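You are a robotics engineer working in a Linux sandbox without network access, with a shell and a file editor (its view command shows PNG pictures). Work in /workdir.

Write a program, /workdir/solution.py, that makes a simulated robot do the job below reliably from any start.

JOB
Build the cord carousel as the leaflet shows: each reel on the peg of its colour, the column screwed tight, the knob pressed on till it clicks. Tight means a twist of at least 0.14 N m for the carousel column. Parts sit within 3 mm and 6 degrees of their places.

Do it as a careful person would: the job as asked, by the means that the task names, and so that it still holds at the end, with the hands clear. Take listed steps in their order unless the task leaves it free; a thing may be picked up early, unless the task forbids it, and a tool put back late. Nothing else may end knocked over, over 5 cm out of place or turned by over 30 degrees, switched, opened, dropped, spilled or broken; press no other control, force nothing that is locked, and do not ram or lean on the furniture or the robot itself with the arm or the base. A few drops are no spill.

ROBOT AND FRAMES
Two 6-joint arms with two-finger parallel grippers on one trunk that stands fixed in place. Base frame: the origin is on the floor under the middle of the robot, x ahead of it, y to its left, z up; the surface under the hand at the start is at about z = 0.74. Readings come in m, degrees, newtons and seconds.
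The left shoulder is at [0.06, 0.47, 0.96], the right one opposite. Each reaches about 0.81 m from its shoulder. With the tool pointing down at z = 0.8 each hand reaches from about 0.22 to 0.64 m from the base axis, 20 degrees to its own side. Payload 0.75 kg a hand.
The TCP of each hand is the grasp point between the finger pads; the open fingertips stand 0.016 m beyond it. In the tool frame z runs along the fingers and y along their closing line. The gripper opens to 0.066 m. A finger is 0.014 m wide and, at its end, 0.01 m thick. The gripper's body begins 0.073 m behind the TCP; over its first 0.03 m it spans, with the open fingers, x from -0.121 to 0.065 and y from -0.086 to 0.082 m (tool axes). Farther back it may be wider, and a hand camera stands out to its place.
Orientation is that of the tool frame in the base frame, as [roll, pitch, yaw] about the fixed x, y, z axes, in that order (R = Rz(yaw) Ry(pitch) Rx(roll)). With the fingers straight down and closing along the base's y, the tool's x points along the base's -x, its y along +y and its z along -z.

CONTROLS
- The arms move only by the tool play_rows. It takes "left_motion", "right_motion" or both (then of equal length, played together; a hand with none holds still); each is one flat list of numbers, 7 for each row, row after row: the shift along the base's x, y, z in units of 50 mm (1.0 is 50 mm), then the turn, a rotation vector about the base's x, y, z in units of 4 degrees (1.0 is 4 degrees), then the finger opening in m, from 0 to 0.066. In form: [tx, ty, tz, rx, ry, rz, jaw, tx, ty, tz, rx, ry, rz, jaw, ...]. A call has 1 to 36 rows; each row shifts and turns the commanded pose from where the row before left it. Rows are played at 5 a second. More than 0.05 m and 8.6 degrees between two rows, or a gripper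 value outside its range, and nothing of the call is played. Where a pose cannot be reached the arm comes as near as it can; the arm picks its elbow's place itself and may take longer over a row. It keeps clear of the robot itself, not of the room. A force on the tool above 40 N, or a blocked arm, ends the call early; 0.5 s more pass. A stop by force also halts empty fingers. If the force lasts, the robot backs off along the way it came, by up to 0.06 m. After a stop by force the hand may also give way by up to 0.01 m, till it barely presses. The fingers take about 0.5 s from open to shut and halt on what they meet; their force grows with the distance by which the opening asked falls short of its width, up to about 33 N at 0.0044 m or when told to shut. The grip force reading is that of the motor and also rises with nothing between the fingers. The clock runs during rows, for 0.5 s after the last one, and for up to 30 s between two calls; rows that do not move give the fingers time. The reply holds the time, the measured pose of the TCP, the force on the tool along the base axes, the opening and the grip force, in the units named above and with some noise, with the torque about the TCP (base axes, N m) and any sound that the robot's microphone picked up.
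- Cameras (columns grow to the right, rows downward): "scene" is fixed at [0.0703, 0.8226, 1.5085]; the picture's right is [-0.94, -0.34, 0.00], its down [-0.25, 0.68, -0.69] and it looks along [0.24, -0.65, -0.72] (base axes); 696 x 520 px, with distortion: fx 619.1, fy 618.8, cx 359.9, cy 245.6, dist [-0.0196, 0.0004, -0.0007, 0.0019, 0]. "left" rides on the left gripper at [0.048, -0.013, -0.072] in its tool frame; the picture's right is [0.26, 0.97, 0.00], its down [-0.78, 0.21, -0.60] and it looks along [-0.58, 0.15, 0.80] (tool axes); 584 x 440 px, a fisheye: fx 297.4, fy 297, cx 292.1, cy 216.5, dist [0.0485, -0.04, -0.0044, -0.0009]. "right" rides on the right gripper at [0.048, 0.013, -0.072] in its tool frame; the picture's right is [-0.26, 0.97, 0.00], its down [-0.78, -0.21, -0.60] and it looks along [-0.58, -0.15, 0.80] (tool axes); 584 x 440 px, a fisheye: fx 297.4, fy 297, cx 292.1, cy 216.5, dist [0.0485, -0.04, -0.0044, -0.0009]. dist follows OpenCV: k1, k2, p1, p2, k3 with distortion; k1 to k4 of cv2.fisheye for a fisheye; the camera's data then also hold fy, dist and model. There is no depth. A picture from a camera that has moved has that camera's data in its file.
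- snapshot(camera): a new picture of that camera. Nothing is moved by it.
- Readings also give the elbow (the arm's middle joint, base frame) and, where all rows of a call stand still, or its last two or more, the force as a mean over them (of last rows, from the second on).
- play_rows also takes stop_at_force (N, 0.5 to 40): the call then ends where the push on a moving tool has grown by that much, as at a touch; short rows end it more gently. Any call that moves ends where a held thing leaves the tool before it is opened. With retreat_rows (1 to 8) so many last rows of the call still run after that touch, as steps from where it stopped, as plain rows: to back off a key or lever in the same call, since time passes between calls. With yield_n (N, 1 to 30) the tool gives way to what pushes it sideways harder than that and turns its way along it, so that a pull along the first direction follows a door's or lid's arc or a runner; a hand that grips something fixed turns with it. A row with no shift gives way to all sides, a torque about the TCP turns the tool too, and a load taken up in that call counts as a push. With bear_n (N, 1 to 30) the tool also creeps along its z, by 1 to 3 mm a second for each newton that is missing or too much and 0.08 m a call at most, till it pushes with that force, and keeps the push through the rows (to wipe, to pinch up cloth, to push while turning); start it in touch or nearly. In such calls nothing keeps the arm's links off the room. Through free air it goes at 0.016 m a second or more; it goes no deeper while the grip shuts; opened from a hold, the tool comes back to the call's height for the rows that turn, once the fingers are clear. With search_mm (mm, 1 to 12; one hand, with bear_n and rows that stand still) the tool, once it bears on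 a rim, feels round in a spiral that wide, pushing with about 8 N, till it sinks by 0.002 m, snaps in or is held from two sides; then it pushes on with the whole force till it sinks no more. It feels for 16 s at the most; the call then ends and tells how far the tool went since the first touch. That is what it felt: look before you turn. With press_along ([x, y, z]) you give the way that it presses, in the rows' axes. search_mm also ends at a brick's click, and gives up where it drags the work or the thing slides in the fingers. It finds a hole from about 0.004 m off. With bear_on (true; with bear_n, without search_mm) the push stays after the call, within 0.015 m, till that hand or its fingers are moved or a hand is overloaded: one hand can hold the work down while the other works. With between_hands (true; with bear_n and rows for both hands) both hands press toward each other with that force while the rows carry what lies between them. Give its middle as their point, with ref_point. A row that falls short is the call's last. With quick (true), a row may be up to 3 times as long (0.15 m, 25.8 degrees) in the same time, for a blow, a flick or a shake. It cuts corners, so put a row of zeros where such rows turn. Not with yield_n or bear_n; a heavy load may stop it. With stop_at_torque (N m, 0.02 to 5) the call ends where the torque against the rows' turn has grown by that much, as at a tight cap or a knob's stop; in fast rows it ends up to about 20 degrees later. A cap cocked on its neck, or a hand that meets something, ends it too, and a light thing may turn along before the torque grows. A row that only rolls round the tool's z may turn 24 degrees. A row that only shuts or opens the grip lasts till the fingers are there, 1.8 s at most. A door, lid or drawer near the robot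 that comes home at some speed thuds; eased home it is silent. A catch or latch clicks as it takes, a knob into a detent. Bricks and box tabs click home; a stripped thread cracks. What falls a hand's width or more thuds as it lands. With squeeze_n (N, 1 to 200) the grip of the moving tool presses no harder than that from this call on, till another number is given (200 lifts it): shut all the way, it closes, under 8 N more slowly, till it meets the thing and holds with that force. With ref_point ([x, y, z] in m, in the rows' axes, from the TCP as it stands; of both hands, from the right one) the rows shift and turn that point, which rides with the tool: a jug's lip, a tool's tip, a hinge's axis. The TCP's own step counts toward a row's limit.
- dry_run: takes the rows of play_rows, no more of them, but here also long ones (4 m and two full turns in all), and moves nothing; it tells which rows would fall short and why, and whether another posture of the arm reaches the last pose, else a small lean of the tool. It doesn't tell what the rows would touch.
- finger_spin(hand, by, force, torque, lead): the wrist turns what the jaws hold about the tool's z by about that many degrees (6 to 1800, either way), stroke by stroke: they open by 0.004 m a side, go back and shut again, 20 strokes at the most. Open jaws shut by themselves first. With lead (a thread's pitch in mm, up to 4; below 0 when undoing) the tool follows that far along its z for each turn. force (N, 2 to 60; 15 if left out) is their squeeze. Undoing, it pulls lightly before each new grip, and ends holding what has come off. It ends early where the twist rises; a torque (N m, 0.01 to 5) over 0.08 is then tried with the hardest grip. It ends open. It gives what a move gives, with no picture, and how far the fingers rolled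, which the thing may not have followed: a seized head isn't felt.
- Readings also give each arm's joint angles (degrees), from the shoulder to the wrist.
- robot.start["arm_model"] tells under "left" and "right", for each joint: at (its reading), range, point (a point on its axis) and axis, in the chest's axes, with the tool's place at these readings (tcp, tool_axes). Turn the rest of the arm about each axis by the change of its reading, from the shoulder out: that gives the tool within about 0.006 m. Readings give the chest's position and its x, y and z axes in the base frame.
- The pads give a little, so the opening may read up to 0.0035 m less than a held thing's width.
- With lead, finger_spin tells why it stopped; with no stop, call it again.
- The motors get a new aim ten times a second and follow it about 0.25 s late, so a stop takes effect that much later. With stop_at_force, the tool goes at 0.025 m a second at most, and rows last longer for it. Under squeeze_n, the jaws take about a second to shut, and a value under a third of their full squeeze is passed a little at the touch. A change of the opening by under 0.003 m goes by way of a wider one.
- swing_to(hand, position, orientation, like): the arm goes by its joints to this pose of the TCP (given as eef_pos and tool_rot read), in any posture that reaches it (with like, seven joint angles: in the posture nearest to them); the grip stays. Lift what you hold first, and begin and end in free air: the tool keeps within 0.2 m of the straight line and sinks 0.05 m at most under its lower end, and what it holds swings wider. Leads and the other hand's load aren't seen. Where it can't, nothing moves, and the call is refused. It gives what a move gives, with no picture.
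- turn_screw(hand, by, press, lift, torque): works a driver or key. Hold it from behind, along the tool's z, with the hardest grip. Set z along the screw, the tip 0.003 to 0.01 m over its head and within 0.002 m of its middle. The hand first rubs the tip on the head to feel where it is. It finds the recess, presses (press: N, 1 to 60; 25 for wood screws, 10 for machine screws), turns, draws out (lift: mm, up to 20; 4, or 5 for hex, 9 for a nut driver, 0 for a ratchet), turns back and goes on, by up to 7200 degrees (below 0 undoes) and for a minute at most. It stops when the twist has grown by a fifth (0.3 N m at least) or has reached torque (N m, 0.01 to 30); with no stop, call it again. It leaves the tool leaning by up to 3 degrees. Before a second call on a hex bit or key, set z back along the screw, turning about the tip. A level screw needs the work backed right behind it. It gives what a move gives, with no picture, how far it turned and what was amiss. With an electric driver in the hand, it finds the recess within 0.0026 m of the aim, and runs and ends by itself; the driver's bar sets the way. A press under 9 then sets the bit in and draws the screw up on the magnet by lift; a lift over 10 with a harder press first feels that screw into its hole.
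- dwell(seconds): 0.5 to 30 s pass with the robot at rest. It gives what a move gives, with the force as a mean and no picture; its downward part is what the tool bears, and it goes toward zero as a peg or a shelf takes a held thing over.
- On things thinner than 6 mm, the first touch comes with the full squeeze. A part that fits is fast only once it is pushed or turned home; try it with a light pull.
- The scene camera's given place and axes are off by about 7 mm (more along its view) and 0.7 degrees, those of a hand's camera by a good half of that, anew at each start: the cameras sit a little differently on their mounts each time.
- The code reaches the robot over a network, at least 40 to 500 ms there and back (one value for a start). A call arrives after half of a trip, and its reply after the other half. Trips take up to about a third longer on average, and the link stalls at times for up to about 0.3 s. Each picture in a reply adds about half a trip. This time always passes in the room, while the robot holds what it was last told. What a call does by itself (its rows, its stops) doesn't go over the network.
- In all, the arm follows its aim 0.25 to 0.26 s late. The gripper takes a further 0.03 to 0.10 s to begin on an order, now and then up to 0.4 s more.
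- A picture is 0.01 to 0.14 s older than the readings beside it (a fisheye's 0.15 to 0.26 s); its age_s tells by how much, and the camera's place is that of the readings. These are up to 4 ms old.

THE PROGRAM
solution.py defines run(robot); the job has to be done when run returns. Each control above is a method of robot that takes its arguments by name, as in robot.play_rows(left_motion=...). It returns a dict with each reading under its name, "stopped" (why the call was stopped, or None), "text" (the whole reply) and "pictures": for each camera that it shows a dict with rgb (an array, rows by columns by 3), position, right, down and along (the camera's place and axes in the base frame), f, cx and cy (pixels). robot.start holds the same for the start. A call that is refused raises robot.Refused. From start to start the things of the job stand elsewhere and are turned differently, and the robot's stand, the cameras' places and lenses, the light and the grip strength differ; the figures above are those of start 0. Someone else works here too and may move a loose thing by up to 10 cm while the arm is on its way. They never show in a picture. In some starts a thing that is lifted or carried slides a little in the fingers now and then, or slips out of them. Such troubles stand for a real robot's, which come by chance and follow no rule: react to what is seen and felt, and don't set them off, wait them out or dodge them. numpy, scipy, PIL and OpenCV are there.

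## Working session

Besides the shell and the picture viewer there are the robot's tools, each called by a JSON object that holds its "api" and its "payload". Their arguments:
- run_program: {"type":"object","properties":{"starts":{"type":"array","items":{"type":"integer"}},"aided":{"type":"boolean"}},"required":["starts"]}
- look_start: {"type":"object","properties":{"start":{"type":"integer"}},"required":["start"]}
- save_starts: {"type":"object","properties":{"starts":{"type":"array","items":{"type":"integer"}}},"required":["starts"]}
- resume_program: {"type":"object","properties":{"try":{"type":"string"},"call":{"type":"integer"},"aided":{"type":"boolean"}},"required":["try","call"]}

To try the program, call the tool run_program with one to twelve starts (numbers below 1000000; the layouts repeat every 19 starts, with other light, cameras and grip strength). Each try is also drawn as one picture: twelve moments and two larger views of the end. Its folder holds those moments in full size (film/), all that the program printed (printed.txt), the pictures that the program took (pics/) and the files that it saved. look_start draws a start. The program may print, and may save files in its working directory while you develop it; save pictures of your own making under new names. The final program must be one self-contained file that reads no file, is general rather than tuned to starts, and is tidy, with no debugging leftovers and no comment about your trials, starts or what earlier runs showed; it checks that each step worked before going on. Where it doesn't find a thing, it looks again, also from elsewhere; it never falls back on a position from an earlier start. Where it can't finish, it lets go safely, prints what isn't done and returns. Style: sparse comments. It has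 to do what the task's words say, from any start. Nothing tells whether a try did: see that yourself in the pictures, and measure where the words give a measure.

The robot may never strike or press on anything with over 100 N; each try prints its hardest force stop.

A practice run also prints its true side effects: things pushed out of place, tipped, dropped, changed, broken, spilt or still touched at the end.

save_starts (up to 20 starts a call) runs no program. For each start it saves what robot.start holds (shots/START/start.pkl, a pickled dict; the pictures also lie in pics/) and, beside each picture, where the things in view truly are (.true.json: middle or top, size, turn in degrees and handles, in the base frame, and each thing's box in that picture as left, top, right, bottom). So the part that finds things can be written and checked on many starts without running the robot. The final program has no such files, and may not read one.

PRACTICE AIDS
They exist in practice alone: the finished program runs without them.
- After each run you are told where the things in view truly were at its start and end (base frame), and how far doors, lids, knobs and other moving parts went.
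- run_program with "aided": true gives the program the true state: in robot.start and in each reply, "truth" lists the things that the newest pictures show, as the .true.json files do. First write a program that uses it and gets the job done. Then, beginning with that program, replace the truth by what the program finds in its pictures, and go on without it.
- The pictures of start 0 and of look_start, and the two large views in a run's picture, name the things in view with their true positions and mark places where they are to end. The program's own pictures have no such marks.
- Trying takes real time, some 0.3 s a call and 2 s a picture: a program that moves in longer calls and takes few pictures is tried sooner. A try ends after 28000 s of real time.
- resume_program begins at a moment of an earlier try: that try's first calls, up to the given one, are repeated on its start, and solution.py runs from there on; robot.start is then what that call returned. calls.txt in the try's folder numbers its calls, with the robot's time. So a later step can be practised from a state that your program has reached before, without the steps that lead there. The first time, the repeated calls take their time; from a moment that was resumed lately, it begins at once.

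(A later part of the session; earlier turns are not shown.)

```bash
cd /workdir; cat src/d_views.py src/e_plan.py src/g_run.py; sed -n 1,330p src/f_job.py
```

```text
# ---------------------------------------------------------------- lookouts

PARK = {"left": (0.22, 0.65, 1.0), "right": (0.3, -0.5, 1.0)}
# x, y, z of the tool, its heading beyond the arm's own, its tilt
SURVEY = {
    "right": [(0.26, 0.0, 0.99, -40, -10), (0.36, 0.0, 0.95, 40, 20), (0.44, -0.14, 0.97, 40, 35),
              (0.37, -0.11, 0.91, 70, -10), (0.5, -0.21, 0.98, 10, -10), (0.5, -0.12, 0.99, -30, 20),
              (0.42, -0.08, 0.96, -70, 25), (0.42, -0.26, 0.98, -70, -10), (0.31, -0.23, 0.99, -30, -15),
              (0.18, -0.22, 0.95, 0, -10), (0.41, -0.35, 0.99, -10, -15)],
    "left": [(0.3, 0.19, 0.93, 40, -10), (0.31, 0.03, 0.99, 50, -15), (0.46, 0.05, 0.97, 70, 25),
             (0.39, 0.14, 0.96, -40, 25), (0.45, 0.18, 0.96, -60, 30), (0.46, 0.34, 1.0, 0, -20),
             (0.49, 0.44, 0.99, 30, -20), (0.44, 0.43, 0.95, 30, 35), (0.46, 0.43, 0.95, -30, 15),
             (0.29, 0.4, 0.99, -20, -10), (0.26, 0.46, 0.99, 10, -20)],
}


# ---------------------------------------------------------------- planning

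# Width at the grip, lowest point of the fingers over the part's underside, grip point along the tool's z.
GRIPS = {"ring": (0.036, 0.0015, 0.011), "large": (0.028, 0.0095, 0.011), "small": (0.028, 0.0095, 0.011),
         "reel": (0.049, 0.016, 0.004), "column": (0.012, 0.059, 0.004), "knob": (0.033, 0.014, 0.004)}
# Where a part that lies on its side can be held across: the height along its axis and the width there.
GIRTHS = {"ring": [(0.005, 0.036)], "reel": [(0.023, 0.049)], "column": [(0.066, 0.012), (0.02, 0.032)],
          "knob": [(0.024, 0.033)]}
WIDE, LOOSE = 0.017, 0.01
TILTS = (0, 8, 16, 23, 30, 36, 42, 47, 52, -10, -20, -34, -42)
# The gripper's rail, the housing on its far side, the camera and the wrist, as balls in the tool frame.
BODY = np.array([(x, y, z, 10) for x in range(-32, 21, 13) for y in range(-77, 78, 14) for z in (-82, -96)]
                + [(x, y, z, 15) for x in range(-108, -40, 15) for y in (-14, 0, 14) for z in (-105, -125)]
                + [(54, y, -80, 16) for y in (-13, 0, 13)] + [(38, 0, -92, 16)]
                + [(0, 0, z, 42) for z in range(-125, -201, -25)]) / 1000
POSTS = {kind: [(r, z) for r, z in shape if r > 0 and (shape >= (r, z)).all(1).sum() == 1]
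         for kind, shape in SHAPE.items()}


def grasp(part, heading, tilt):
    """The tool's pose that holds a part, with heading and tilt as if the part were stood up the shortest way."""
    _, low, deep = GRIPS[part.kind]
    R, B = tool(heading, tilt), swing(UP, part.R[:, 2])
    return part.p + B @ ((low - (0.016 - deep) * R[2, 2] + 0.007 * abs(R[2, 0])) * UP - R @ [0.0015, 0, deep]), B @ R


def grabs(part):
    """All ways to hold a part that lies on its side, across it or by its ends, as (width, poses)."""
    axis = part.R[:, 2]
    turns = [swing(UP, axis) @ tool(heading, side * tilt)
             for heading, side, tilt in product(range(0, 360, 10), (-1, 1), range(45, 136, 15))]
    ways = [(width, [(part.p + height * axis - R @ [0.0015, 0, 0.004], R) for R in turns])
            for height, width in GIRTHS.get(part.kind, ())]
    if part.kind in ("reel", "knob"):
        turns = [tool(bearing(axis) + side, tilt) for side in (-90, 90) for tilt in range(-50, 51, 10)]
        turns = [swing(R[:, 1], axis * np.sign(R[:, 1] @ axis)) @ R for R in turns]
        ways.append((part.height + 0.003, [(part.middle() - (part.radius - 0.0055) * R[:, 2], R) for R in turns]))
    return ways


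def backed(kind, p, R, by=0.014):
    """The tool drawn back from a grasp till its fingertips are that far above the part."""
    way = UP - R[:, 2]
    return p + way / way[2] * (SHAPE[kind][:, 1].max() - GRIPS[kind][1] + by), R


def tool_balls(jaw):
    fingers = [(x, side * (jaw / 2 + y), z, 0) for z, x0, x1, y0, y1 in FINGER
               for x in np.linspace(x0, x1, 3) for y in (y0, y1) for side in (-1, 1)]
    return np.vstack([fingers, BODY])


def part_balls(part):
    """A held part as balls in its own frame."""
    a = np.radians(np.arange(0, 360, 10 if part.radius > 0.05 else 45))
    radii, heights = np.arange(SHAPE[part.kind][:2, 0].max(), 0, -0.02), (0, min(part.height, 0.034))
    return np.vstack([np.c_[r * np.cos(a), r * np.sin(a), 0 * a + z, 0 * a] for r in radii for z in heights])


class Room:
    """What the arms keep clear of: the parts as round posts, and the leaflet that leans back behind them."""

    def __init__(self, parts, wall, floor=TABLE, target=None):
        rows, self.leaning, self.wall = [(0, 0, 0, 1)], [], wall
        for part in parts:
            if part.lean() < 3:
                rows += [(*p[:2], r, p[2] + z) for kind, p in part.pieces() for r, z in POSTS[kind]]
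            else:
                low = GRIPS[part.kind][1] if part is target else 0
                posts = [(*((p - part.p) @ part.R)[:2], r, z)
                         for kind, p in part.pieces() for r, z in POSTS[kind] if z > low]
                self.leaning.append((part.p, part.R, np.array(posts)))
        self.posts = np.array([row for row in rows if row[3] > floor])

    def gap(self, hand, p, R, balls):
        def distance(c, posts, bottom):
            out = np.hypot(c[:, :1] - posts[:, 0], c[:, 1:2] - posts[:, 1]) - posts[:, 2]
            over = np.maximum(c[:, 2:] - posts[:, 3], bottom - c[:, 2:])
            return np.where((out > 0) & (over > 0), np.hypot(out, over), np.maximum(out, over)).min(1, initial=1)

        wrist = p - HAND * R[:, 2]
        forearm = wrist + np.outer([0.15, 0.3], hand.elbow(hand.joints(p, R)) - wrist)
        c, r = np.vstack([p + balls[:, :3] @ R.T, forearm]), np.r_[balls[:, 3], 0.035, 0.035]
        gaps = [distance(c, self.posts[norm(self.posts[:, :2] - p[:2], axis=1) < 0.3], 0), c[:, 2] - TABLE + (r == 0),
                np.maximum((self.wall - c[:, 0]) * 0.89 + (c[:, 2] - TABLE) * 0.45, c[:, 2] - TABLE - 0.28)]
        gaps += [distance((c - origin) @ axes, posts, 0) for origin, axes, posts in self.leaning]
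        return (np.min(gaps, 0) - r).min()


def awkwardness(hand, p, R):
    """The cost of the tool's lean and of its heading beyond the arm's own."""
    lean, beyond = np.degrees(np.arccos(np.clip(-R[2, 2], -1, 1))), hand.beyond(p, R)
    return (lean / 20) ** 2 + (beyond / 70) ** 2 if lean < 59 and abs(beyond) < 125 else np.inf


def best_stance(hand, part, poses, room, jaw, rise):
    """The cheapest of these poses in which the hand can be on a part and raise it, as (cost, pose), or None."""
    best, balls = (np.inf, None), tool_balls(jaw)
    for cost, (q, R) in sorted(((awkwardness(hand, *pose), pose) for pose in poses), key=lambda option: option[0]):
        if cost >= best[0]:
            break
        lift = max(0, TABLE + 0.001 - q[2] - (balls[:, :3] @ R[2])[balls[:, 3] == 0].min())
        q = q + lift * UP
        hover = backed(part.kind, q, R)[0]
        slack = min(hand.slack(at, R) for at in (q, hover, q + rise * UP))
        if lift > 0.005 or slack < 0 or hand.berth(q, R, BODY) < 0:
            continue
        gap = min(room.gap(hand, at, R, balls) for at in (q, (q + hover) / 2, hover, q + rise * UP))
        bend = min(hand.joints(at, R)[2] for at in (q, q + rise * UP))
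        cost += 2 * max(0, 1 - slack / 12) ** 2 + 4 * max(0, (52 - bend) / 25) ** 2 + 1000 * max(0, 0.008 - gap)
        if gap > 0.004 and cost < best[0]:
            best = cost, (q, R)
    return best if best[1] else None


def stances(hand, part, parts, wall, spare, rise):
    """The best stance at a part for each tilt of the tool against the part's axis."""
    room = Room(parts, wall, TABLE if part.lean() > 3 else part.p[2] + GRIPS[part.kind][1] - 0.0005, part)
    headings, jaw = hand.heading(part.p) + np.arange(-180, 180, 12), GRIPS[part.kind][0] + spare
    found = {tilt: best_stance(hand, part, [grasp(part, heading, tilt) for heading in headings], room, jaw, rise)
             for tilt in TILTS}
    return {tilt: stance for tilt, stance in found.items() if stance}


def pairing(takes, puts):
    """The cheapest cost, hand, tilt and two poses that serve both ends of a move, or None."""
    return min(((takes[hand][tilt][0] + cost, hand, tilt, takes[hand][tilt][1], pose)
                for hand in puts for tilt, (cost, pose) in puts[hand].items() if tilt in takes[hand]),
               key=lambda plan: plan[0], default=None)


def least_cost(p, ways):
    """A quick guess at the cost of a move between p and a place that the hands have these stances for."""
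    costs = [np.inf]
    for hand in ways:
        needed = np.degrees(np.arcsin(np.clip((norm(p[:2] - hand.shoulder[:2]) - 0.57) / HAND, 0, 1)))
        costs += [cost + (tilt / 20) ** 2 for tilt, (cost, _) in ways[hand].items() if tilt >= needed or needed == 0]
    return min(costs)


def route(hand, goal, room, balls, step):
    """The lowest clear way to a pose: up, round the shoulder (drawn in if need be) and down."""
    start, best = (hand.p, hand.R), (-np.inf, None)
    ends = [room.gap(hand, *pose, balls) for pose in (start, goal)]
    level, least = (min(start[0][2], goal[0][2]), 0) if hand.held else (max(start[0][2], goal[0][2]), -12)
    slack, berth = min(-2, hand.slack(*start), hand.slack(*goal)) - 1, min(0, hand.berth(*start, BODY)) - 0.003
    ways = sorted(product(range(least, 20), range(5)), key=lambda way: abs(way[0]) + 8 * (way[0] < 0) + 2.5 * way[1])
    for rise, pull in ways:
        tops = []
        for p, R in (start, goal):
            inward = np.clip(norm((p - hand.shoulder)[:2]) - 0.35, 0, 0.04 * pull) * rz(hand.heading(p))[:, 0]
            tops.append((np.r_[p[:2], max(p[2], level + 0.015 * rise)] - inward, R))
        corners, poses, margin = [start, *tops, goal], [], 0
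        for k in range(3):
            if k == 1 or norm(corners[k + 1][0] - corners[k][0]) > 1e-4:
                leg = hand.path(corners[k], corners[k + 1], 0.018, k == 1)
                wanted = 0.02 if k == 1 else min(0.02, ends[k // 2] - 0.002)
                if any(hand.slack(*pose) < slack or (k == 1 and hand.berth(*pose, BODY) < berth) for pose in leg):
                    margin = -np.inf
                    break
                wants = [min(wanted, ends[0] - 0.002 + 0.3 * norm(p - start[0]),
                             ends[1] - 0.002 + 0.3 * norm(p - goal[0])) for p, _ in leg]
                margin = min(margin, *(room.gap(hand, *pose, balls) - want for pose, want in zip(leg, wants)))
                poses += poses[-1:] + hand.path(corners[k], corners[k + 1], step, k == 1)
        if margin >= 0:
            return poses
        best = max(best, (margin, poses), key=lambda way: way[0])
    if best[0] < -0.012:
        raise Setback("there is no clear way for the arm")
    return best[1]


def run(robot):
    job = Job(robot)
    try:
        job.survey()
        job.build()
        print("The carousel is built: reels on their pegs, column tight, knob clicked.")
    except (Trouble, Setback, robot.Refused) as trouble:
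        left = ("tightening the column" if kind == "screw" else str(Part(kind, UP, colour=colour))
                for kind, colour in job.steps)
        print(f"Stopped because {trouble}. Not done: {', '.join(left)}.")
    finally:
        job.withdraw()


# ---------------------------------------------------------------- the job

STEPS = ([("ring", None), ("large", None)] + [("reel", colour) for colour in TIERS["large"]]
         + [("column", None), ("screw", None), ("small", None)] + [("reel", colour) for colour in TIERS["small"]]
         + [("knob", None)])
# Over the table: where a part's underside meets its shaft, and where it comes to sit.
SEATS = {"ring": (0.0693, 0.022), "large": (0.0693, 0.032), "column": (0.0693, 0.062), "small": (0.1505, 0.113),
         "knob": (0.1505, 0.138)}
SCREWED = 0.057
TWO_ENDED = ("reel", "ring")
# First guesses for a held part: the scale of the search, how far it slid down and how far it tipped.
SLIDES = ((1, 0, 0), (3, 0, 0), (3, 0.009, 0), (3, 0.018, 0), (3, 0, 14), (3, 0, -14), (3, -0.012, 0),
          (3, 0, 28), (3, 0, -28))


def in_hand(hand, part, scale):
    """The spread of a part between the fingers."""
    x, y, z = hand.R.T
    lever = (part.p - hand.p) * 1000
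    shifts = [np.r_[way, 0, 0, 0] for way in (x, 0.4 * y, z)]
    turns = [1.5 * y, 0.5 * np.cross(y, part.R[:, 2])] + [part.R[:, 2]] * (part.kind in TIERS)
    return scale * np.array(shifts + [np.r_[np.radians(np.cross(way, lever)), way] for way in turns]).T


class Job:
    def __init__(self, robot):
        self.robot = robot
        self.hands = [Hand(robot, "left"), Hand(robot, "right")]
        self.parts, self.wall, self.steps = [], 1.0, list(STEPS)
        self.active = self.top = self.ground = None

    def the(self, kind, colour=None):
        return next(part for part in self.parts if (part.kind, part.colour) == (kind, colour))

    def others(self, *parts):
        return [other for other in self.parts if other not in parts and (other.fitted or not other.lost)]

    # ------------------------------------------------------------ moving

    def way(self, hand, goal):
        balls = tool_balls(max(hand.jaw, hand.opening))
        if hand.held:
            load = part_balls(hand.held)
            balls = np.vstack([balls, np.c_[hand.hold[0] + load[:, :3] @ hand.hold[1].T, load[:, 3]]])
        return route(hand, goal, Room(self.others(hand.held), self.wall), balls, 0.03 if hand.held else 0.04)

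    def park(self, hand):
        p = np.array(PARK[hand.side])
        hand.follow(self.way(hand, (p, tool(hand.heading(p), 0))))
        self.active = None

    def travel(self, hand, goal, rest=2):
        """Takes a hand to a pose with the other one parked. An empty hand that finds no way starts from its park."""
        if self.active not in (None, hand):
            self.park(self.active)
        try:
            way = self.way(hand, goal)
        except Setback:
            if hand.held:
                raise
            self.park(hand)
            way = self.way(hand, goal)
        self.active = hand
        hand.follow(way, rest=rest)

    # ------------------------------------------------------------ looking

    def look(self, hand):
        return View(hand, self.robot.snapshot(camera=hand.side)["pictures"][hand.side])

    def survey(self):
        """Looks the table over with both hands, and again from other places if that was not enough."""
        for hand in self.hands:
            hand.resync()
        self.park(self.hands[0])
        for shift in (0, 1, -1):
            views = []
            for hand in self.hands[::-1]:
                self.active = hand
                for *p, beyond, tilt in SURVEY[hand.side]:
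                    p = p + shift * np.array([0.015, 0.025, 0])
                    with suppress(Setback):
                        hand.move(p, tool(hand.heading(p) + beyond + 12 * shift, tilt), arc=True, rest=2)
                    views.append(self.look(hand))
                self.park(hand)
            try:
                self.parts = read_scene(views, self.hands)
                break
            except Trouble:
                if shift == -1:
                    raise
        self.top = self.the("foot")
        self.top.fitted = True
        self.wall = max(part.p[0] + part.radius for part in self.parts) + 0.025
        self.ground = cv2.convexHull(np.float32([(part.p + part.radius * rz(a)[:, 0])[:2]
                                                 for part in self.parts for a in range(0, 360, 20)]))
        note("survey", self)

    def sight(self, view, part, mm, degrees, least=0.3):
        """Fits a part to a picture and tells whether it shows there."""
        was, scene = (part.p, part.R), self.others()
        for again in (False, True):
            seek([view], part, scene, sliding(part, mm, degrees))
            adjust([view], [part], scene, [sliding(part, mm, degrees)])
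            R = part.R
            if part is self.top and not again:
                spin([view], part, scene, 0.06)
            if np.allclose(part.R, R):
                break
        shows = match([view], part, scene)[0] >= least
        note("sight", self, view, part, was, match([view], part, scene))
        if not shows:
            part.p, part.R = was
        self.align()
        return shows

    def align(self):
        for part in self.parts:
            if part.fitted:
                part.p = np.r_[self.top.p[:2], part.p[2]]

    def confirm(self, view, part, mm=2, degrees=3):
        if not self.sight(view, part, mm, degrees):
            part.lost = True
            raise Setback(f"the {part} is not where it should be")

    def review(self, view, near):
        """Checks the loose parts round a place that a picture shows well. Tells whether they are all there."""
        gone = []
        for part in self.others():
            if not part.fitted and norm((part.p - near)[:2]) < 0.15 + part.radius:
                merit, count = match([view], part, self.others())
                if count > 70 and merit < 0.25 and not self.sight(view, part, 3, 4, 0.28):
                    gone.append(part)
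        for part in gone:
            part.lost = True
        return not gone

    def inspect(self, view, hand):
        """Measures how the held part sits in the fingers, where it may have slid down or tipped."""
        part, fits = hand.held, []
        p, R = part.p, part.R
        for scale, slid, tipped in SLIDES:
            if len(fits) > 1 and max(fit[0] for fit in fits) > 0.6:
                break
            T = turn(tipped * hand.R[:, 1])
            part.p, part.R = hand.p + T @ (p - hand.p) - slid * UP, T @ R
            seek([view], part, self.parts, in_hand(hand, part, 1.5 * scale))
            adjust([view], [part], self.parts, [in_hand(hand, part, scale)])
            doubt = 0.02 * scale + 0.04 * bool(slid or tipped)
            fits.append((match([view], part, self.parts)[0] - doubt, part.p, part.R))
        _, part.p, part.R = max(fits, key=lambda fit: fit[0])
        note("inspect", self, view, part, (p, R), tuple(f[0] for f in fits))
        hand.take(part)

    def posts(self, point, count):
        """Hands and clear poses, well apart, from which a camera has a good sight of a point."""
        room, balls, options, chosen = Room(self.others(), self.wall), tool_balls(OPEN), [], []
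        for hand, beyond, tilt in product(self.hands, range(-90, 91, 30), (-20, 0, 20, 35)):
            (place, axes), R = hand.lens(), tool(hand.heading(point) + beyond, tilt)
            eye = point - 0.21 * R @ axes @ [0, -0.3, 1]
            p = eye - R @ place
            p[2] = max(p[2], TABLE + 0.14)
            if hand.slack(p, R) > 3 and hand.berth(p, R, BODY) > 0 and room.gap(hand, p, R, balls) > 0.03:
                options.append((awkwardness(hand, p, R) + 4 * (hand is not self.active), eye, hand, (p, R)))
        for option in sorted(options, key=lambda option: option[0]):
            if all(norm(option[1] - other[1]) > 0.08 for other in chosen):
                chosen.append(option)
        return [option[2:] for option in chosen[:count]]

    def tour(self, posts):
        views = []
        for hand, pose in sorted(posts, key=lambda post: post[0] is not self.active):
            hand.jaw = OPEN
            with suppress(Setback):
                self.travel(hand, pose)
            views.append(self.look(hand))
            if not self.top.lost and match(views[-1:], self.top, self.others())[1] > 250:
                self.sight(views[-1], self.top, 2, 3)
        return views

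    def locate(self, part, views):
        """The part as these pictures and, if it does not just stand on the table, some closer ones show it."""
        scene = [other for other in self.others() if not (part.fitted and other.fitted)]
        found = proposals(views, part.placed([0, 0, part.p[2] if part.fitted else TABLE]), scene, 3)
        note("find", str(part), [(round(float(g), 2), f.p * 1000) for g, f in found])
        if found and found[0][0] > (0.35 if part.fitted else 0.55):
            return found[0][1]
        if part.fitted:
            return None
        cells = np.array([xy for xy in GRID[::3, ::3].reshape(-1, 2)
                          if xy[0] < self.wall + 0.05 and cv2.pointPolygonTest(self.ground, xy, True) > -0.12])
        merit, guess = max(found + hunt(views, part, scene, cells, part.p, 0.08), key=lambda f: f[0])
        note("hunt", merit, guess.middle() * 1000, guess.lean())
        if merit < 0.25:
            return None
        views[:] = self.tour(self.posts(guess.middle(), 3)) or views
        merit, guess = hunt(views, part, scene, cells, guess.middle(), 0.012)[0]
        note("close", merit, guess.middle() * 1000, guess.lean())
        if part.kind in TWO_ENDED and guess.lean() > 90:
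            guess.flip()
        on_table = max(beneath(guess.p, scene), guess.p[2] - 0.01) < TABLE + 0.001
        if on_table and guess.lean() < (3 if part.kind in TIERS else 9):
            guess = guess.placed([*guess.middle()[:2], TABLE])
        return guess if merit > 0.38 else None

    def find(self, part):
        """Looks for a lost part round its last known place, and then ever farther off."""
        last = np.r_[part.p[:2], beneath(part.p, self.others())]
        places = [np.r_[xy, TABLE] for xy in GRID[30::100, ::100].reshape(-1, 2)
                  if cv2.pointPolygonTest(self.ground, xy, True) > -0.06]
        for place in [last] + sorted(places, key=lambda p: norm(p - last)):
            views = self.tour(self.posts(place, 3 if place is last else 2))
            found = views and self.locate(part, views)
            if found:
                part.p, part.R, part.astray, part.lost = found.p, found.R, found.astray, False
                self.align()
                adjust(views, [part], self.others(), [sliding(part, 3, 3)])
                for view in views:
                    self.review(view, part.p)
                note("found", self, view, part, (last, part.R), part.lean(), part.astray)
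                return
        raise Trouble(f"the {part} is not to be found")

    # ------------------------------------------------------------ planning

    def seat(self, part):
        """Where a part comes to sit, and how far above that it meets its shaft or peg."""
        if part.kind == "reel":
            return self.top.peg(self.top.pegs.index(part.colour)) + PLATE * UP, SHAPE["peg"][-1, 1] - PLATE
        entry, height = SEATS[part.kind]
        return np.r_[self.top.p[:2], TABLE + height], entry - height

    def threaded(self, part, least=0.002):
        at, depth = self.seat(part)
        return norm((part.p - at)[:2]) < 0.006 and -0.007 < part.p[2] - at[2] < depth - least

    def seated(self, part):
        return (part.kind != "knob" and self.threaded(part) and part.lean() < 8
                and part.p[2] < self.seat(part)[0][2] + 0.007)

    def ways(self, part, scene, spare=WIDE, rise=0.05):
        return {hand: stances(hand, part, scene, self.wall, spare, rise) for hand in self.hands}

    def cramped(self, p):
        """Whether a place is in the narrow strip between the robot and the carousel."""
        return p[0] < min(0.28, self.top.p[0]) and abs(p[1] - self.top.p[1]) < 0.11

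    def spots(self, part, scene):
        """Places on the table for a part, with a cost for crowding and the parts that are in the way."""
        for x, y in GRID[::12, ::12].reshape(-1, 2):
            if cv2.pointPolygonTest(self.ground, (x, y), True) < part.radius - 0.005 or self.cramped((x, y)):
                continue
            p = np.array([x, y, TABLE])
            gaps = [norm((other.middle() - p)[:2]) - part.radius - other.radius - 0.02 * (other.kind == "foot")
                    for other in scene]
            blocking = [other for other, gap in zip(scene, gaps) if gap < 0.012]
            if not any(other.fitted or other.radius >= part.radius / 2 for other in blocking):
                yield 4 * len(blocking) + sum(max(0, 1 - gap / 0.05) ** 2 for gap in gaps if gap >= 0.012), p, blocking

    def detour(self, part, puts, coming):
        """The best place to set a part down, to be taken on from there when the coming parts are in place too."""
        takes, scene, found = self.ways(part, self.others()), self.others(part) + coming, []
        if not any(takes.values()):
            return None
        guesses = [(cost + least_cost(p, takes) + least_cost(p, puts), cost, p, blocking)
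                   for cost, p, blocking in self.spots(part, scene) if part.astray or norm(p - part.p) > 0.015]
        for guess, cost, p, blocking in sorted(guesses, key=lambda g: g[0])[:40]:
            if guess > min((f[0] for f in found), default=1e3) - 0.2 * len(found):
                break
            there = part.placed(p)
            ways = self.ways(there, [other for other in scene if other not in blocking] + [there])
            first, second = pairing(takes, ways), pairing(ways, puts)
            if first and second:
                found.append((cost + first[0] + second[0], there, blocking, first))
        return min(found, key=lambda f: f[0], default=None)

    def onward(self, part):
        """A rough stand-in for the stances at the carousel, for a part whose turn comes later."""
        there = np.r_[self.top.p[:2], TABLE + 0.1]
        return {hand: {tilt: (min(least_cost(there, {hand: {tilt: ((tilt / 20) ** 2, 0)}}) / 2, 8), 0)
                       for tilt in TILTS} for hand in self.hands}

    def effort(self, part, scene):
        return min((cost for ways in self.ways(part, scene).values() for cost, _ in ways.values()), default=np.inf)

    def set_aside(self, part, coming):
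        way = self.detour(part, self.onward(part), coming)
        if way:
            self.relay(part, way)
        else:
            self.unblock(part, coming)

    def grab(self, part, scene):
        """The cheapest way to take a part that is astray just anyhow, as (cost, hand, pose, width)."""
        room, best = Room(scene, self.wall), (np.inf, None, None, None)
        for hand, (width, poses) in product(self.hands, grabs(part) if part.astray else ()):
            stance = best_stance(hand, part, poses, room, width + WIDE, 0.05)
            if stance and stance[0] < best[0]:
                best = stance[0], hand, stance[1], width
        return best

    def unblock(self, part, coming):
        """Moves away a neighbour that, alone or with others, keeps the hands from a part."""
        def effort(*gone):
            scene = self.others(*gone)
            return min(self.effort(part, scene), 20 + self.grab(part, scene)[0])

        near = sorted((other for other in self.others(part) if not other.fitted), key=lambda o: norm(o.p - part.p))[:5]
        zone, now = Part("large", part.p), effort()
        zone.fitted = True
        for group in [*combinations(near, 1), *combinations(near, 2), near]:
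            way = group and effort(*group) < now and self.detour(group[0], self.onward(group[0]), coming + [zone])
            if way:
                return self.relay(group[0], way)
        raise Trouble(f"there is no way to move the {part}")

    def relay(self, part, way):
        _, there, blocking, (_, hand, tilt, take, put) = way
        note("relay", str(part), round(way[0], 1), there.p * 1000, [str(b) for b in blocking], hand, tilt)
        if blocking:
            there.fitted = True
            return self.set_aside(blocking[0], [there] + self.coming())
        self.pick(hand, part, take)
        self.set_down(hand, there, put[1])

    def rescue(self, part):
        """One move toward standing a part that is astray on the table again."""
```

```bash
cd /workdir; sed -n 330,720p src/f_job.py
```

```text
        """One move toward standing a part that is astray on the table again."""
        coming = self.coming()
        way = self.detour(part, self.onward(part), coming)
        if part.kind in TWO_ENDED and part.lean() > 60:
            part.flip()
            other = self.detour(part, self.onward(part), coming)
            if other and (not way or other[0] < way[0]):
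                way = other
            else:
                part.flip()
        if way:
            return self.relay(part, way)
        _, hand, pose, width = self.grab(part, self.others())
        if not hand:
            return self.unblock(part, coming)
        self.pick(hand, part, pose, width)
        self.lay(hand)

    def lay(self, hand):
        """Lays the held part on its side at an open place where it can be stood up."""
        part, scene = hand.held, self.others(hand.held)
        room, best = Room(scene, self.wall), (np.inf, None, None)
        spots = [(cost + 10 * abs(norm((p - hand.shoulder)[:2]) - 0.45) + 2 * norm(p - part.p), p)
                 for cost, p, blocking in self.spots(part, scene) if not blocking and norm((p - part.p)[:2]) > 0.05]
        for beyond, (_, p) in product((180, 140, -140, 0, 40, -40), sorted(spots, key=lambda spot: spot[0])[:40:2]):
            axis = rz(hand.heading(p) + beyond)[:, 0]
            there = part.placed(p + (part.radius - 0.001) * UP - part.height / 2 * axis,
                                swing(part.R[:, 2], axis) @ part.R)
            poses = [hand.carrying(there.p, turn(roll * axis) @ there.R @ hand.hold[1].T, axis)
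                     for roll in range(0, 360, 10)]
            stance = best_stance(hand, there, poses, room, hand.width + WIDE, 0.05)
            if stance:
                cost = min(self.effort(there, scene), 20 + stance[0])
                best = min(best, (cost, there, stance[1][1]), key=lambda option: option[0])
                if cost < 7:
                    break
        if not best[1]:
            raise Trouble(f"there is no room to put the {part} down")
        note("lay", str(part), hand, best[1].p * 1000, f"{beyond}/{best[0]:.0f}")
        self.set_down(hand, *best[1:])

    def coming(self):
        """The carousel as it will be when its next tier is full, at two turns."""
        kind = "small" if self.the("large").fitted and len(self.the("large").loaded) == 5 else "large"
        tiers = [Part(kind, np.r_[self.top.p[:2], TABLE + SEATS[kind][1]], rz(a)) for a in (0, 36)]
        for tier in tiers:
            tier.loaded, tier.fitted = set(range(5)), True
        return tiers

    def make_room(self):
        """Moves away what the next tier would cover or shut in. Tells whether there was nothing to do."""
        coming = self.coming()
        for part in self.parts:
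            far = norm((part.p - self.top.p)[:2])
            if part.fitted or part.kind == coming[0].kind or far > 0.3:
                continue
            if (far < coming[0].radius + part.radius + 0.003
                    or self.effort(part, self.parts + coming) > self.effort(part, self.parts) + 4):
                self.set_aside(part, coming)
                return False
            way = self.cramped(part.p) and self.detour(part, self.onward(part), coming)
            if way:
                self.relay(part, way)
                return False
        return True

    # ------------------------------------------------------------ handling

    def pick(self, hand, part, pose, width=None):
        hand.width = width = width or GRIPS[part.kind][0]
        shift, R = (pose[0] - part.p) @ part.R, part.R.T @ pose[1]

        def stance():
            return part.p + part.R @ shift, part.R @ R

        hand.jaw = min(width + WIDE, OPEN)
        self.travel(hand, backed(part.kind, *pose))
        view = self.look(hand)
        self.confirm(view, part, 2, 2)
        if not self.review(view, part.p):
            raise Setback(f"something near the {part} has been moved")
        hand.move(*stance(), step=0.02, rest=2)
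        self.confirm(self.look(hand), part, 1, 1)
        note("grasp", hand, (hand.p - stance()[0]) * 1000)
        hand.settle(*stance(), np.zeros(3), 0.0015, 2)
        hand.grip(0)
        note("shut", hand, hand.opening * 1000)
        if not width - 0.008 < hand.opening < width + 0.003:
            part.lost = True
            hand.grip(width + WIDE)
            raise Setback(f"the grip on the {part} failed")
        hand.take(part)
        hand.move(hand.p + (0.035 if part.astray else 0.02) * UP, step=0.015, rest=2)
        self.inspect(self.look(hand), hand)

    def let_go(self, hand, level):
        """Leaves the held part where it is, on a level, and draws back for a look at it."""
        part, hand.held = hand.held, None
        hand.grip(hand.width + LOOSE)
        part.astray = part.lean() > 45
        if not part.astray:
            part.p, part.R = np.r_[part.p[:2], level], rz(bearing(part.R[:, 0]))
        hand.move(*backed(part.kind, hand.p, hand.R), step=0.015, rest=2)
        return self.look(hand)

    def set_down(self, hand, there, R):
        part = hand.held
        self.travel(hand, hand.carrying(there.p + 0.015 * UP, R, there.R[:, 2]))
        self.inspect(self.look(hand), hand)
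        hand.move(*hand.carrying(there.p + 0.006 * UP, R, there.R[:, 2]), step=0.008)
        for z in (0.0015, 0.004, 0.007):
            hand.move(*hand.carrying(there.p - z * UP, R, there.R[:, 2]), step=0.008, free=False, rest=1)
            note("set", hand, (part.p - there.p) * 1000)
            if part.p[2] - there.p[2] < 0.0015:
                break
        else:
            hand.resync()
        self.confirm(self.let_go(hand, TABLE), part, 1.5, 2)

    def room_at(self, part, at):
        return Room(self.others(part), self.wall, at[2] + GRIPS[part.kind][1] - 0.0005)

    def above(self, hand, R, z, aside=0.0):
        """The pose that has the held part over its shaft or peg, provided that its hold still allows it home."""
        part = hand.held
        at, depth = self.seat(part)
        for pose in (hand.carrying(at, R), hand.carrying(at + (depth + 0.01) * UP, R)):
            if hand.slack(*pose) < -4 or self.room_at(part, at).gap(hand, *pose, tool_balls(hand.opening)) < 0:
                raise Setback(f"the {part} has shifted too far in the fingers")
        return hand.carrying(at + (depth + z) * UP + aside * R[:, 1], R)

    def aim(self, hand, R):
        """Brings the held part just over its shaft or peg, after a look past it if it is small enough."""
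        if hand.held.kind not in TIERS:
            sides = [self.above(hand, R, 0.025, 0.025 * side) for side in (hand.sign, -hand.sign)]
            self.travel(hand, max(sides, key=lambda pose: hand.slack(*pose) > -1 and hand.berth(*pose, BODY) > 0))
            view = self.look(hand)
            self.inspect(view, hand)
            self.confirm(view, self.top)
        self.travel(hand, self.above(hand, R, 0.018), 0)
        hand.move(*self.above(hand, R, 0.008), step=0.008, rest=2)
        self.inspect(self.look(hand), hand)
        note("over", hand, (hand.held.p - self.seat(hand.held)[0] - self.seat(hand.held)[1] * UP) * 1000)
        hand.settle(*self.above(hand, R, 0.004), hand.hold[0], 0.0007)
        note("settled", hand, (hand.held.p - self.seat(hand.held)[0] - self.seat(hand.held)[1] * UP) * 1000)

    def lower(self, hand, R):
        """Slides the held part home. Where it stalls, rights it and then feels round. Tells whether it got there."""
        part = hand.held
        at, depth = self.seat(part)

        def sink(z):
            try:
                hand.move(*hand.carrying(at + z * UP, R), step=0.008, free=False, rest=1)
            except Setback:
                if not hand.held:
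                    raise
            note("down", hand, (part.p - at) * 1000, round(z * 1000), hand.reply[hand.side + "_wrist_force"])
            return part.p[2] - at[2]

        height, floor, stalls = part.p[2] - at[2], -0.002, 0
        for _ in range(16):
            before, z = height, max(height - 0.01, floor)
            height = sink(z)
            floor = -0.005 if z == floor else floor
            if (before - height < 0.002 and height - z > 0.0065) or hand.push() > 22:
                stalls += 1
                if height < 0.0035 or stalls > (self.threaded(part) if part.kind == "reel" else 2):
                    break
                if stalls == 1:
                    self.inspect(self.look(hand), hand)
                else:
                    hand.feel()
                    note("felt", hand, (part.p - at) * 1000)
                height, floor = part.p[2] - at[2], -0.002
                if height < 0.003:
                    break
            if height < 0.002 or "snap" in hand.heard:
                break
        if part.kind == "knob":
            for z in np.arange(floor, -0.025, -0.003):
                if "snap" in hand.heard or hand.push() > 27 or sink(z) > 0.006:
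                    break
            hand.resync()
            return "snap" in hand.heard
        if abs(height) > 0.002:
            self.inspect(self.look(hand), hand)
        return part.p[2] - at[2] < 0.004

    def insert(self, hand, R):
        """Threads the held part on. One that binds far down its shaft is not pulled off again."""
        part, hand.heard = hand.held, ""
        for _ in range(3):
            self.aim(hand, R)
            if self.lower(hand, R):
                view = self.let_go(hand, self.seat(part)[0][2])
                if part.kind != "knob":
                    self.confirm(view, part, 1.5, 4)
                return
            if self.threaded(part, 0.008):
                break
            at, depth = self.seat(part)
            hand.move(hand.p + (at[2] + depth + 0.012 - part.p[2]) * UP, step=0.01, free=False)
        raise Setback(f"the {part} does not slide home")

    def put_back(self, hand):
        """Sets the held part down on the nearest free place."""
        part, scene = hand.held, self.others(hand.held)
        spots = [(cost + 10 * norm(p - part.p), p) for cost, p, blocking in self.spots(part, scene) if not blocking]
        for _, p in sorted(spots, key=lambda spot: spot[0]):
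            poses = [hand.carrying(p, rz(a) @ hand.R) for a in range(0, 360, 12)]
            stance = best_stance(hand, part.placed(p), poses, self.room_at(part, p), hand.width + WIDE, 0.05)
            if stance:
                return self.set_down(hand, part.placed(p), stance[1][1])
        if part.kind in TIERS:
            raise Trouble(f"there is no room to put the {part} down")
        self.lay(hand)

    def mount(self, part):
        """Makes a part one with the carousel."""
        part.fitted, part.astray = True, False
        part.p, part.R = self.seat(part)[0], rz(bearing(part.R[:, 0]))
        if part.kind in TIERS:
            part.axial, self.top.axial, self.top = self.top.axial, [], part
            return
        self.parts.remove(part)
        if part.kind == "reel":
            self.top.loaded.add(self.top.pegs.index(part.colour))
        else:
            self.top.axial.append((part.kind, part.p[2]))

    def fit(self, part):
        """One move toward fitting a part. Tells whether it is on."""
        if self.seated(part):
            return True
        at, depth = self.seat(part)
        puts = self.ways(part.placed(at), self.others(part), LOOSE, depth + 0.02)
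        plan = pairing(self.ways(part, self.parts), puts)
        note("plan", str(part), plan and (round(float(plan[0]), 1), plan[1].side, plan[2]))
        if not plan or plan[0] > 10:
            way = self.detour(part, puts, [])
            if way and (not plan or way[0] + 4 < plan[0]):
                self.relay(part, way)
                return False
        if not plan:
            self.unblock(part, self.coming())
            return False
        _, hand, _, take, put = plan
        if part.kind in TIERS:
            hand.jaw = OPEN
            self.travel(hand, (put[0] + (depth + 0.02) * UP, put[1]))
            self.confirm(self.look(hand), self.top)
        self.pick(hand, part, take)
        self.insert(hand, put[1])
        return True

    # ------------------------------------------------------------ the column

    def strokes(self, flange):
        """The hand, tilt and range of headings for the longest clear stroke round the column."""
        room, balls, options = Room(self.parts, self.wall, flange[2] - 0.016), tool_balls(0.048), []
        for hand in self.hands:
            for tilt in TILTS[:5]:
                clear = []
                for beyond in range(-140, 141, 10):
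                    R = tool(hand.heading(flange) + beyond, tilt)
                    good = (min(hand.slack(flange + z * UP, R) for z in (0, 0.06)) > 0
                            and room.gap(hand, flange, R, balls) > 0.003)
                    clear = clear + [hand.heading(flange) + beyond] if good else []
                    options.append((min(len(clear), 8) + len(clear) / 100 - tilt / 10, hand, tilt, clear))
        _, hand, tilt, clear = max(options, key=lambda option: option[0])
        if len(clear) < 6:
            raise Trouble("the column is out of reach")
        return hand, tilt, clear[-1], clear[0]

    def screw(self):
        """Runs the column down with a light grip till it resists, then tightens it with the full grip."""
        flange = np.r_[self.top.p[:2], TABLE + SCREWED + 0.053]
        hand, tilt, first, last = self.strokes(flange)
        note("strokes", hand, tilt, first - last)

        def heading():
            return (first + last) / 2 + wrap(bearing(hand.R[:, 1]) - 90 - (first + last) / 2)

        def swivel(start, end, **options):
            n = int(abs(end - start) / 7) + 1
            hand.follow([(flange, tool(a, tilt)) for a in np.linspace(start, end, n + 1)[1:]], **options)

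        def tighten():
            rest, at, twists = hand.twist(), first, [0.0]
            note("shut", hand, hand.opening * 1000, (hand.p - flange) * 1000, rest)
            while at > first - 36 and (len(twists) < 3 or (max(twists[-2:]) > 0.17 and twists[-1] <= 0.4)):
                step = 1 if twists[-1] > 0.28 else 2
                swivel(at, at - step, free=False)
                at -= step
                twists.append(hand.twist() - rest)
            note("twists", np.array(twists) * 100)
            return min(twists[-2:]) > 0.2 and twists[-1] > 0.28

        def run_down():
            hand.grip(0, squeeze_n=10)
            ends = np.linspace(heading(), last, int((heading() - last) / 48) + 2)
            for start, end in zip(ends, ends[1:]):
                try:
                    swivel(start, end, free=False, stop_at_torque=0.1)
                except Setback:
                    return
                finally:
                    note("ran", round(first - heading()), hand.twist(), (hand.p - flange) * 1000, hand.reply[hand.side + "_grasp_force"])
                if hand.twist() > 0.17 or norm((hand.p - flange)[:2]) > 0.003:
                    return

        hand.jaw = 0.048
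        self.travel(hand, (flange + 0.065 * UP, tool(first, tilt)))
        turned = 0
        while turned < 2600:
            self.confirm(self.look(hand), self.top)
            flange[:2] = self.top.p[:2]
            hand.move(flange, tool(first, tilt), step=0.015)
            hand.settle(flange, tool(first, tilt), np.zeros(3), 0.0007, 2)
            hand.grip(0, squeeze_n=200)
            tight = tighten()
            if not tight:
                run_down()
            hand.grip(0.048, squeeze_n=200)
            if tight:
                hand.move(flange + 0.06 * UP, step=0.015)
                hand.resync()
                self.top.axial[-1] = "column", TABLE + SCREWED
                return True
            turned += max(first - heading(), 40)
            swivel(heading(), first, rest=2)
        raise Trouble("the column does not get tight")

    # ------------------------------------------------------------ the whole

    def tidy(self, due):
        """One move toward empty hands and every part in its known place. Tells whether there was nothing to do."""
        for hand in self.hands:
            if due and hand.held is due and self.threaded(due):
                due.lost = True
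                self.let_go(hand, due.p[2])
            elif hand.held:
                self.put_back(hand)
        while any(part.lost for part in self.parts):
            self.find(max((part for part in self.parts if part.lost), key=lambda part: part.radius))
        strays = [part for part in self.parts if part.astray and not (part is due and self.seated(part))]
        if strays:
            self.rescue(max(strays, key=lambda part: part.middle()[2]))
        return not strays

    def persist(self, step, due=None):
        """Repeats a step until it reports that it is done."""
        for _ in range(25):
            try:
                if self.tidy(due) and step():
                    return
            except Setback as setback:
                note("setback", str(setback))
                if sum(hand.knocks for hand in self.hands) > 6:
                    raise Trouble(setback) from None
        raise Trouble("too many setbacks")

    def build(self):
        while self.steps:
            kind, colour = self.steps[0]
            if kind in ("large", "column"):
                self.persist(self.make_room)
            if kind == "screw":
                self.persist(self.screw)
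            else:
                part = self.the(kind, colour)
                self.persist(lambda: self.fit(part), part)
                self.mount(part)
            self.steps.pop(0)

    def withdraw(self):
        """Sets down what is still held, or lowers it onto what is beneath, and takes the hands clear."""
        for hand in self.hands:
            with suppress(Trouble, Setback, self.robot.Refused):
                if hand.held:
                    self.put_back(hand)
            with suppress(Setback, self.robot.Refused):
                if hand.held:
                    hand.move(np.r_[hand.p[:2], TABLE + 0.02], step=0.01, free=False, stop_at_force=15)
            with suppress(Trouble, Setback, self.robot.Refused):
                if hand.jaw == 0:
                    hand.held = None
                    hand.grip(hand.opening + LOOSE)
                if hand is self.active:
                    self.park(hand)
```

```bash
cd /workdir; cat t29.py; cat dev.py; cat x13.py; cat x4.py; ls runs | tail -8; cat build.py
```

```text
from off import *
L=[e for e in pickle.load(open(f'runs/{sys.argv[1]}/log.pkl','rb')) if e[0] not in('fit','state')]
class R: start=L[0][2]
side=sys.argv[2]; h=Hand(R,side)
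for i in range(int(sys.argv[3]),int(sys.argv[4])+1):
    n,k,r=L[i]
    if n=='snapshot': print(i,'snap'); continue
    h.read(r); print(i,n,len(k.get(side+'_motion',[]))//7,(h.p*1000).round(),h.q.round(),r[side+'_joint angles'],[l for l in r['text'].split('\n') if 'reach' in l or 'stopped in' in l])

import pickle, time, traceback
np.set_printoptions(precision=1,suppress=True,linewidth=200)
LOG=[]; OUT=open('notes.txt','w'); CALLS=[0,0.0,0]
class Spy:
    def __init__(s,r): s.r=r; s.start=r.start; s.Refused=r.Refused; LOG.append(('start',{},r.start))
    def __getattr__(s,n):
        def f(**k):
            x=getattr(s.r,n)(**k); LOG.append((n,k,x)); CALLS[0]+=1; CALLS[1]=x.get('t',CALLS[1])
            if n=='snapshot':
                CALLS[2]+=1
                LOG[-1]=(n,k,dict(x,pictures={c:{**p,'rgb':cv2.imencode('.png',p['rgb'])[1]} for c,p in x['pictures'].items()}))
            elif n!='dry_run':
                t=x['text']; w=[l for l in t.split('\n') if any(a in l.lower() for a in ('sound','heard','click','thud','crack','out of reach'))]
                if x['stopped'] or w: note('!',n,x['stopped'],' | '.join(w)[:250])
            return x
        return f
def state(job): return dict(parts=[(p.kind,p.p,p.R,p.colour,list(p.pegs),set(p.loaded),p.fitted,list(p.axial)) for p in job.parts],top=job.parts.index(job.top),ground=job.ground,errors=[h.errors for h in job.hands],table=[h.table_colour for h in job.hands],wall=job.wall,steps=list(job.steps),flags=[(p.lost,p.astray) for p in job.parts])
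def note(what,*a):
    if what=='survey': LOG.append(('state',state(a[0]),None)); a=[' '.join(f'{p.colour or p.kind}:{p.p[0]*1000:.0f},{p.p[1]*1000:.0f}' for p in a[0].parts)]
    elif a and isinstance(a[0],Job):
        job,view,part,was,*rest=a; LOG.append(('fit',dict(state(job),what=what,index=job.parts.index(part),was=was,pic=CALLS[2]),None))
        R=view.hand.R if what=='inspect' else np.eye(3)
        a=[f'p{CALLS[2]}',part,R.T@(part.p-was[0])*1000,R.T@turn_of(part.R@was[1].T),*[tuple(round(float(x),2) for x in r) if isinstance(r,tuple) else r for r in rest]]
    print(CALLS[0],round(CALLS[1]),what,*[x.side if isinstance(x,Hand) else round(float(x),2) if isinstance(x,float) else x for x in a],file=OUT,flush=True)
def dump():
    e=LOG[0]; LOG[0]=(e[0],e[1],dict(e[2],pictures={c:{**p,'rgb':cv2.imencode('.png',p['rgb'])[1]} for c,p in (e[2].get('pictures') or {}).items()}))
    pickle.dump(LOG,open('log.pkl','wb'))
def restore(job,run,call=1e9):
    n=0
    for e in pickle.load(open(f'/workdir/runs/{run}/log.pkl','rb')):
        if e[0] in('fit','state'): S=e[1]
        elif e[0]!='start':
            n+=1
            if n>call: break
    job.parts=[]
    for kind,p,R,colour,pegs,loaded,fitted,axial in S['parts']:
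        q=Part(kind,p,R,colour); q.pegs,q.loaded,q.fitted,q.axial=pegs,loaded,fitted,axial; job.parts.append(q)
    job.steps=S.get('steps',job.steps)
    for q,f in zip(job.parts,S.get('flags',[])): q.lost,q.astray=f
    job.wall,job.top,job.ground=S['wall'],job.parts[S['top']],S['ground']
    for h,e,t in zip(job.hands,S['errors'],S['table']): h.errors=e; h.table_colour=t; h.read(h.reply); h.aim=h.forward(h.q-h.lags(h.q).mean(0))
def brief(r,side): return {a.replace(side+'_',''):b for a,b in r.items() if a not in('text','pictures','truth') and not a.startswith(('right' if side=='left' else 'left','chest')) and 'elbow' not in a}
def extra(r): return ' | '.join(l for l in r['text'].split('\n') if not l.startswith(('left','right','chest','t:')))
def true(robot,hand,name): return [(t['centre'],t['yaw'],t['foot_top_z']) for t in robot.snapshot(camera=hand.side)['truth'] if name in t['name']]
def topple(job,part):
    if part.astray: return True
    W=job.ways(part,job.parts); o=[(W[h][t][0]+5*(t>0),h,W[h][t][1]) for h in W for t in (52,-42) if t in W[h]]
    if not o: note('drop','cannot topple',str(part)); return True
    _,hand,pose=min(o,key=lambda x:x[0]); job.pick(hand,part,pose); job.lay(hand); return True
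def run(robot):
    global grabs
    robot=Spy(robot); job=Job(robot); plain=grabs; seed=int(robot.start['left_eef_pos'][0]*1e4)
    try:
        job.survey()
        for part,kinds in ((job.the('column'),[(1,0),(1,1)]),(job.the('knob'),[(1,0),(0,1)]),(job.the('reel','teal'),[(0,1),(1,0)])):
            try:
                topple(job,part)
                for k,under in kinds:
                    if not part.astray: break
                    def some(q):
                        w,poses=plain(q)[k]
                        return [(w,[(p,R) for p,R in poses if not under or R[:,2]@q.R[:,2]>.4])]
                    grabs=some; cost,hand,pose,width=job.grab(part,job.others()); grabs=plain
                    note('drop',str(part),k,under,round(cost,1),hand,width)
                    if hand: job.pick(hand,part,pose,width); job.lay(hand)
            except Setback as s: note('setback',str(s))
            job.persist(lambda:True)
        print('done')
    except Trouble as e: print('TROUBLE',e)
    except Exception: print(traceback.format_exc()[-600:])
    finally: job.withdraw(); dump()
def run(robot):
    robot=Spy(robot); job=Job(robot)
    try: job.survey(); job.build(); print('done')
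    except Trouble as e: print('TROUBLE',e)
    except Exception: print(traceback.format_exc()[-600:])
    finally: job.withdraw(); dump()
032_start206
033_start1
033_start12
033_start15
033_start6
034_start12
034_start15
034_start6
import glob,re
s=''.join(open(f).read() for f in sorted(glob.glob('/workdir/src/*.py')))
s=re.sub(r' *finally:\n *note\(.*\n','',s)
s=re.sub(r'(?m)^ *note\(.*\n','',s)
assert 'note(' not in s
compile(s,'s','exec'); open('/workdir/solution.py','w').write(s); print(s.count('\n'),'lines')
```

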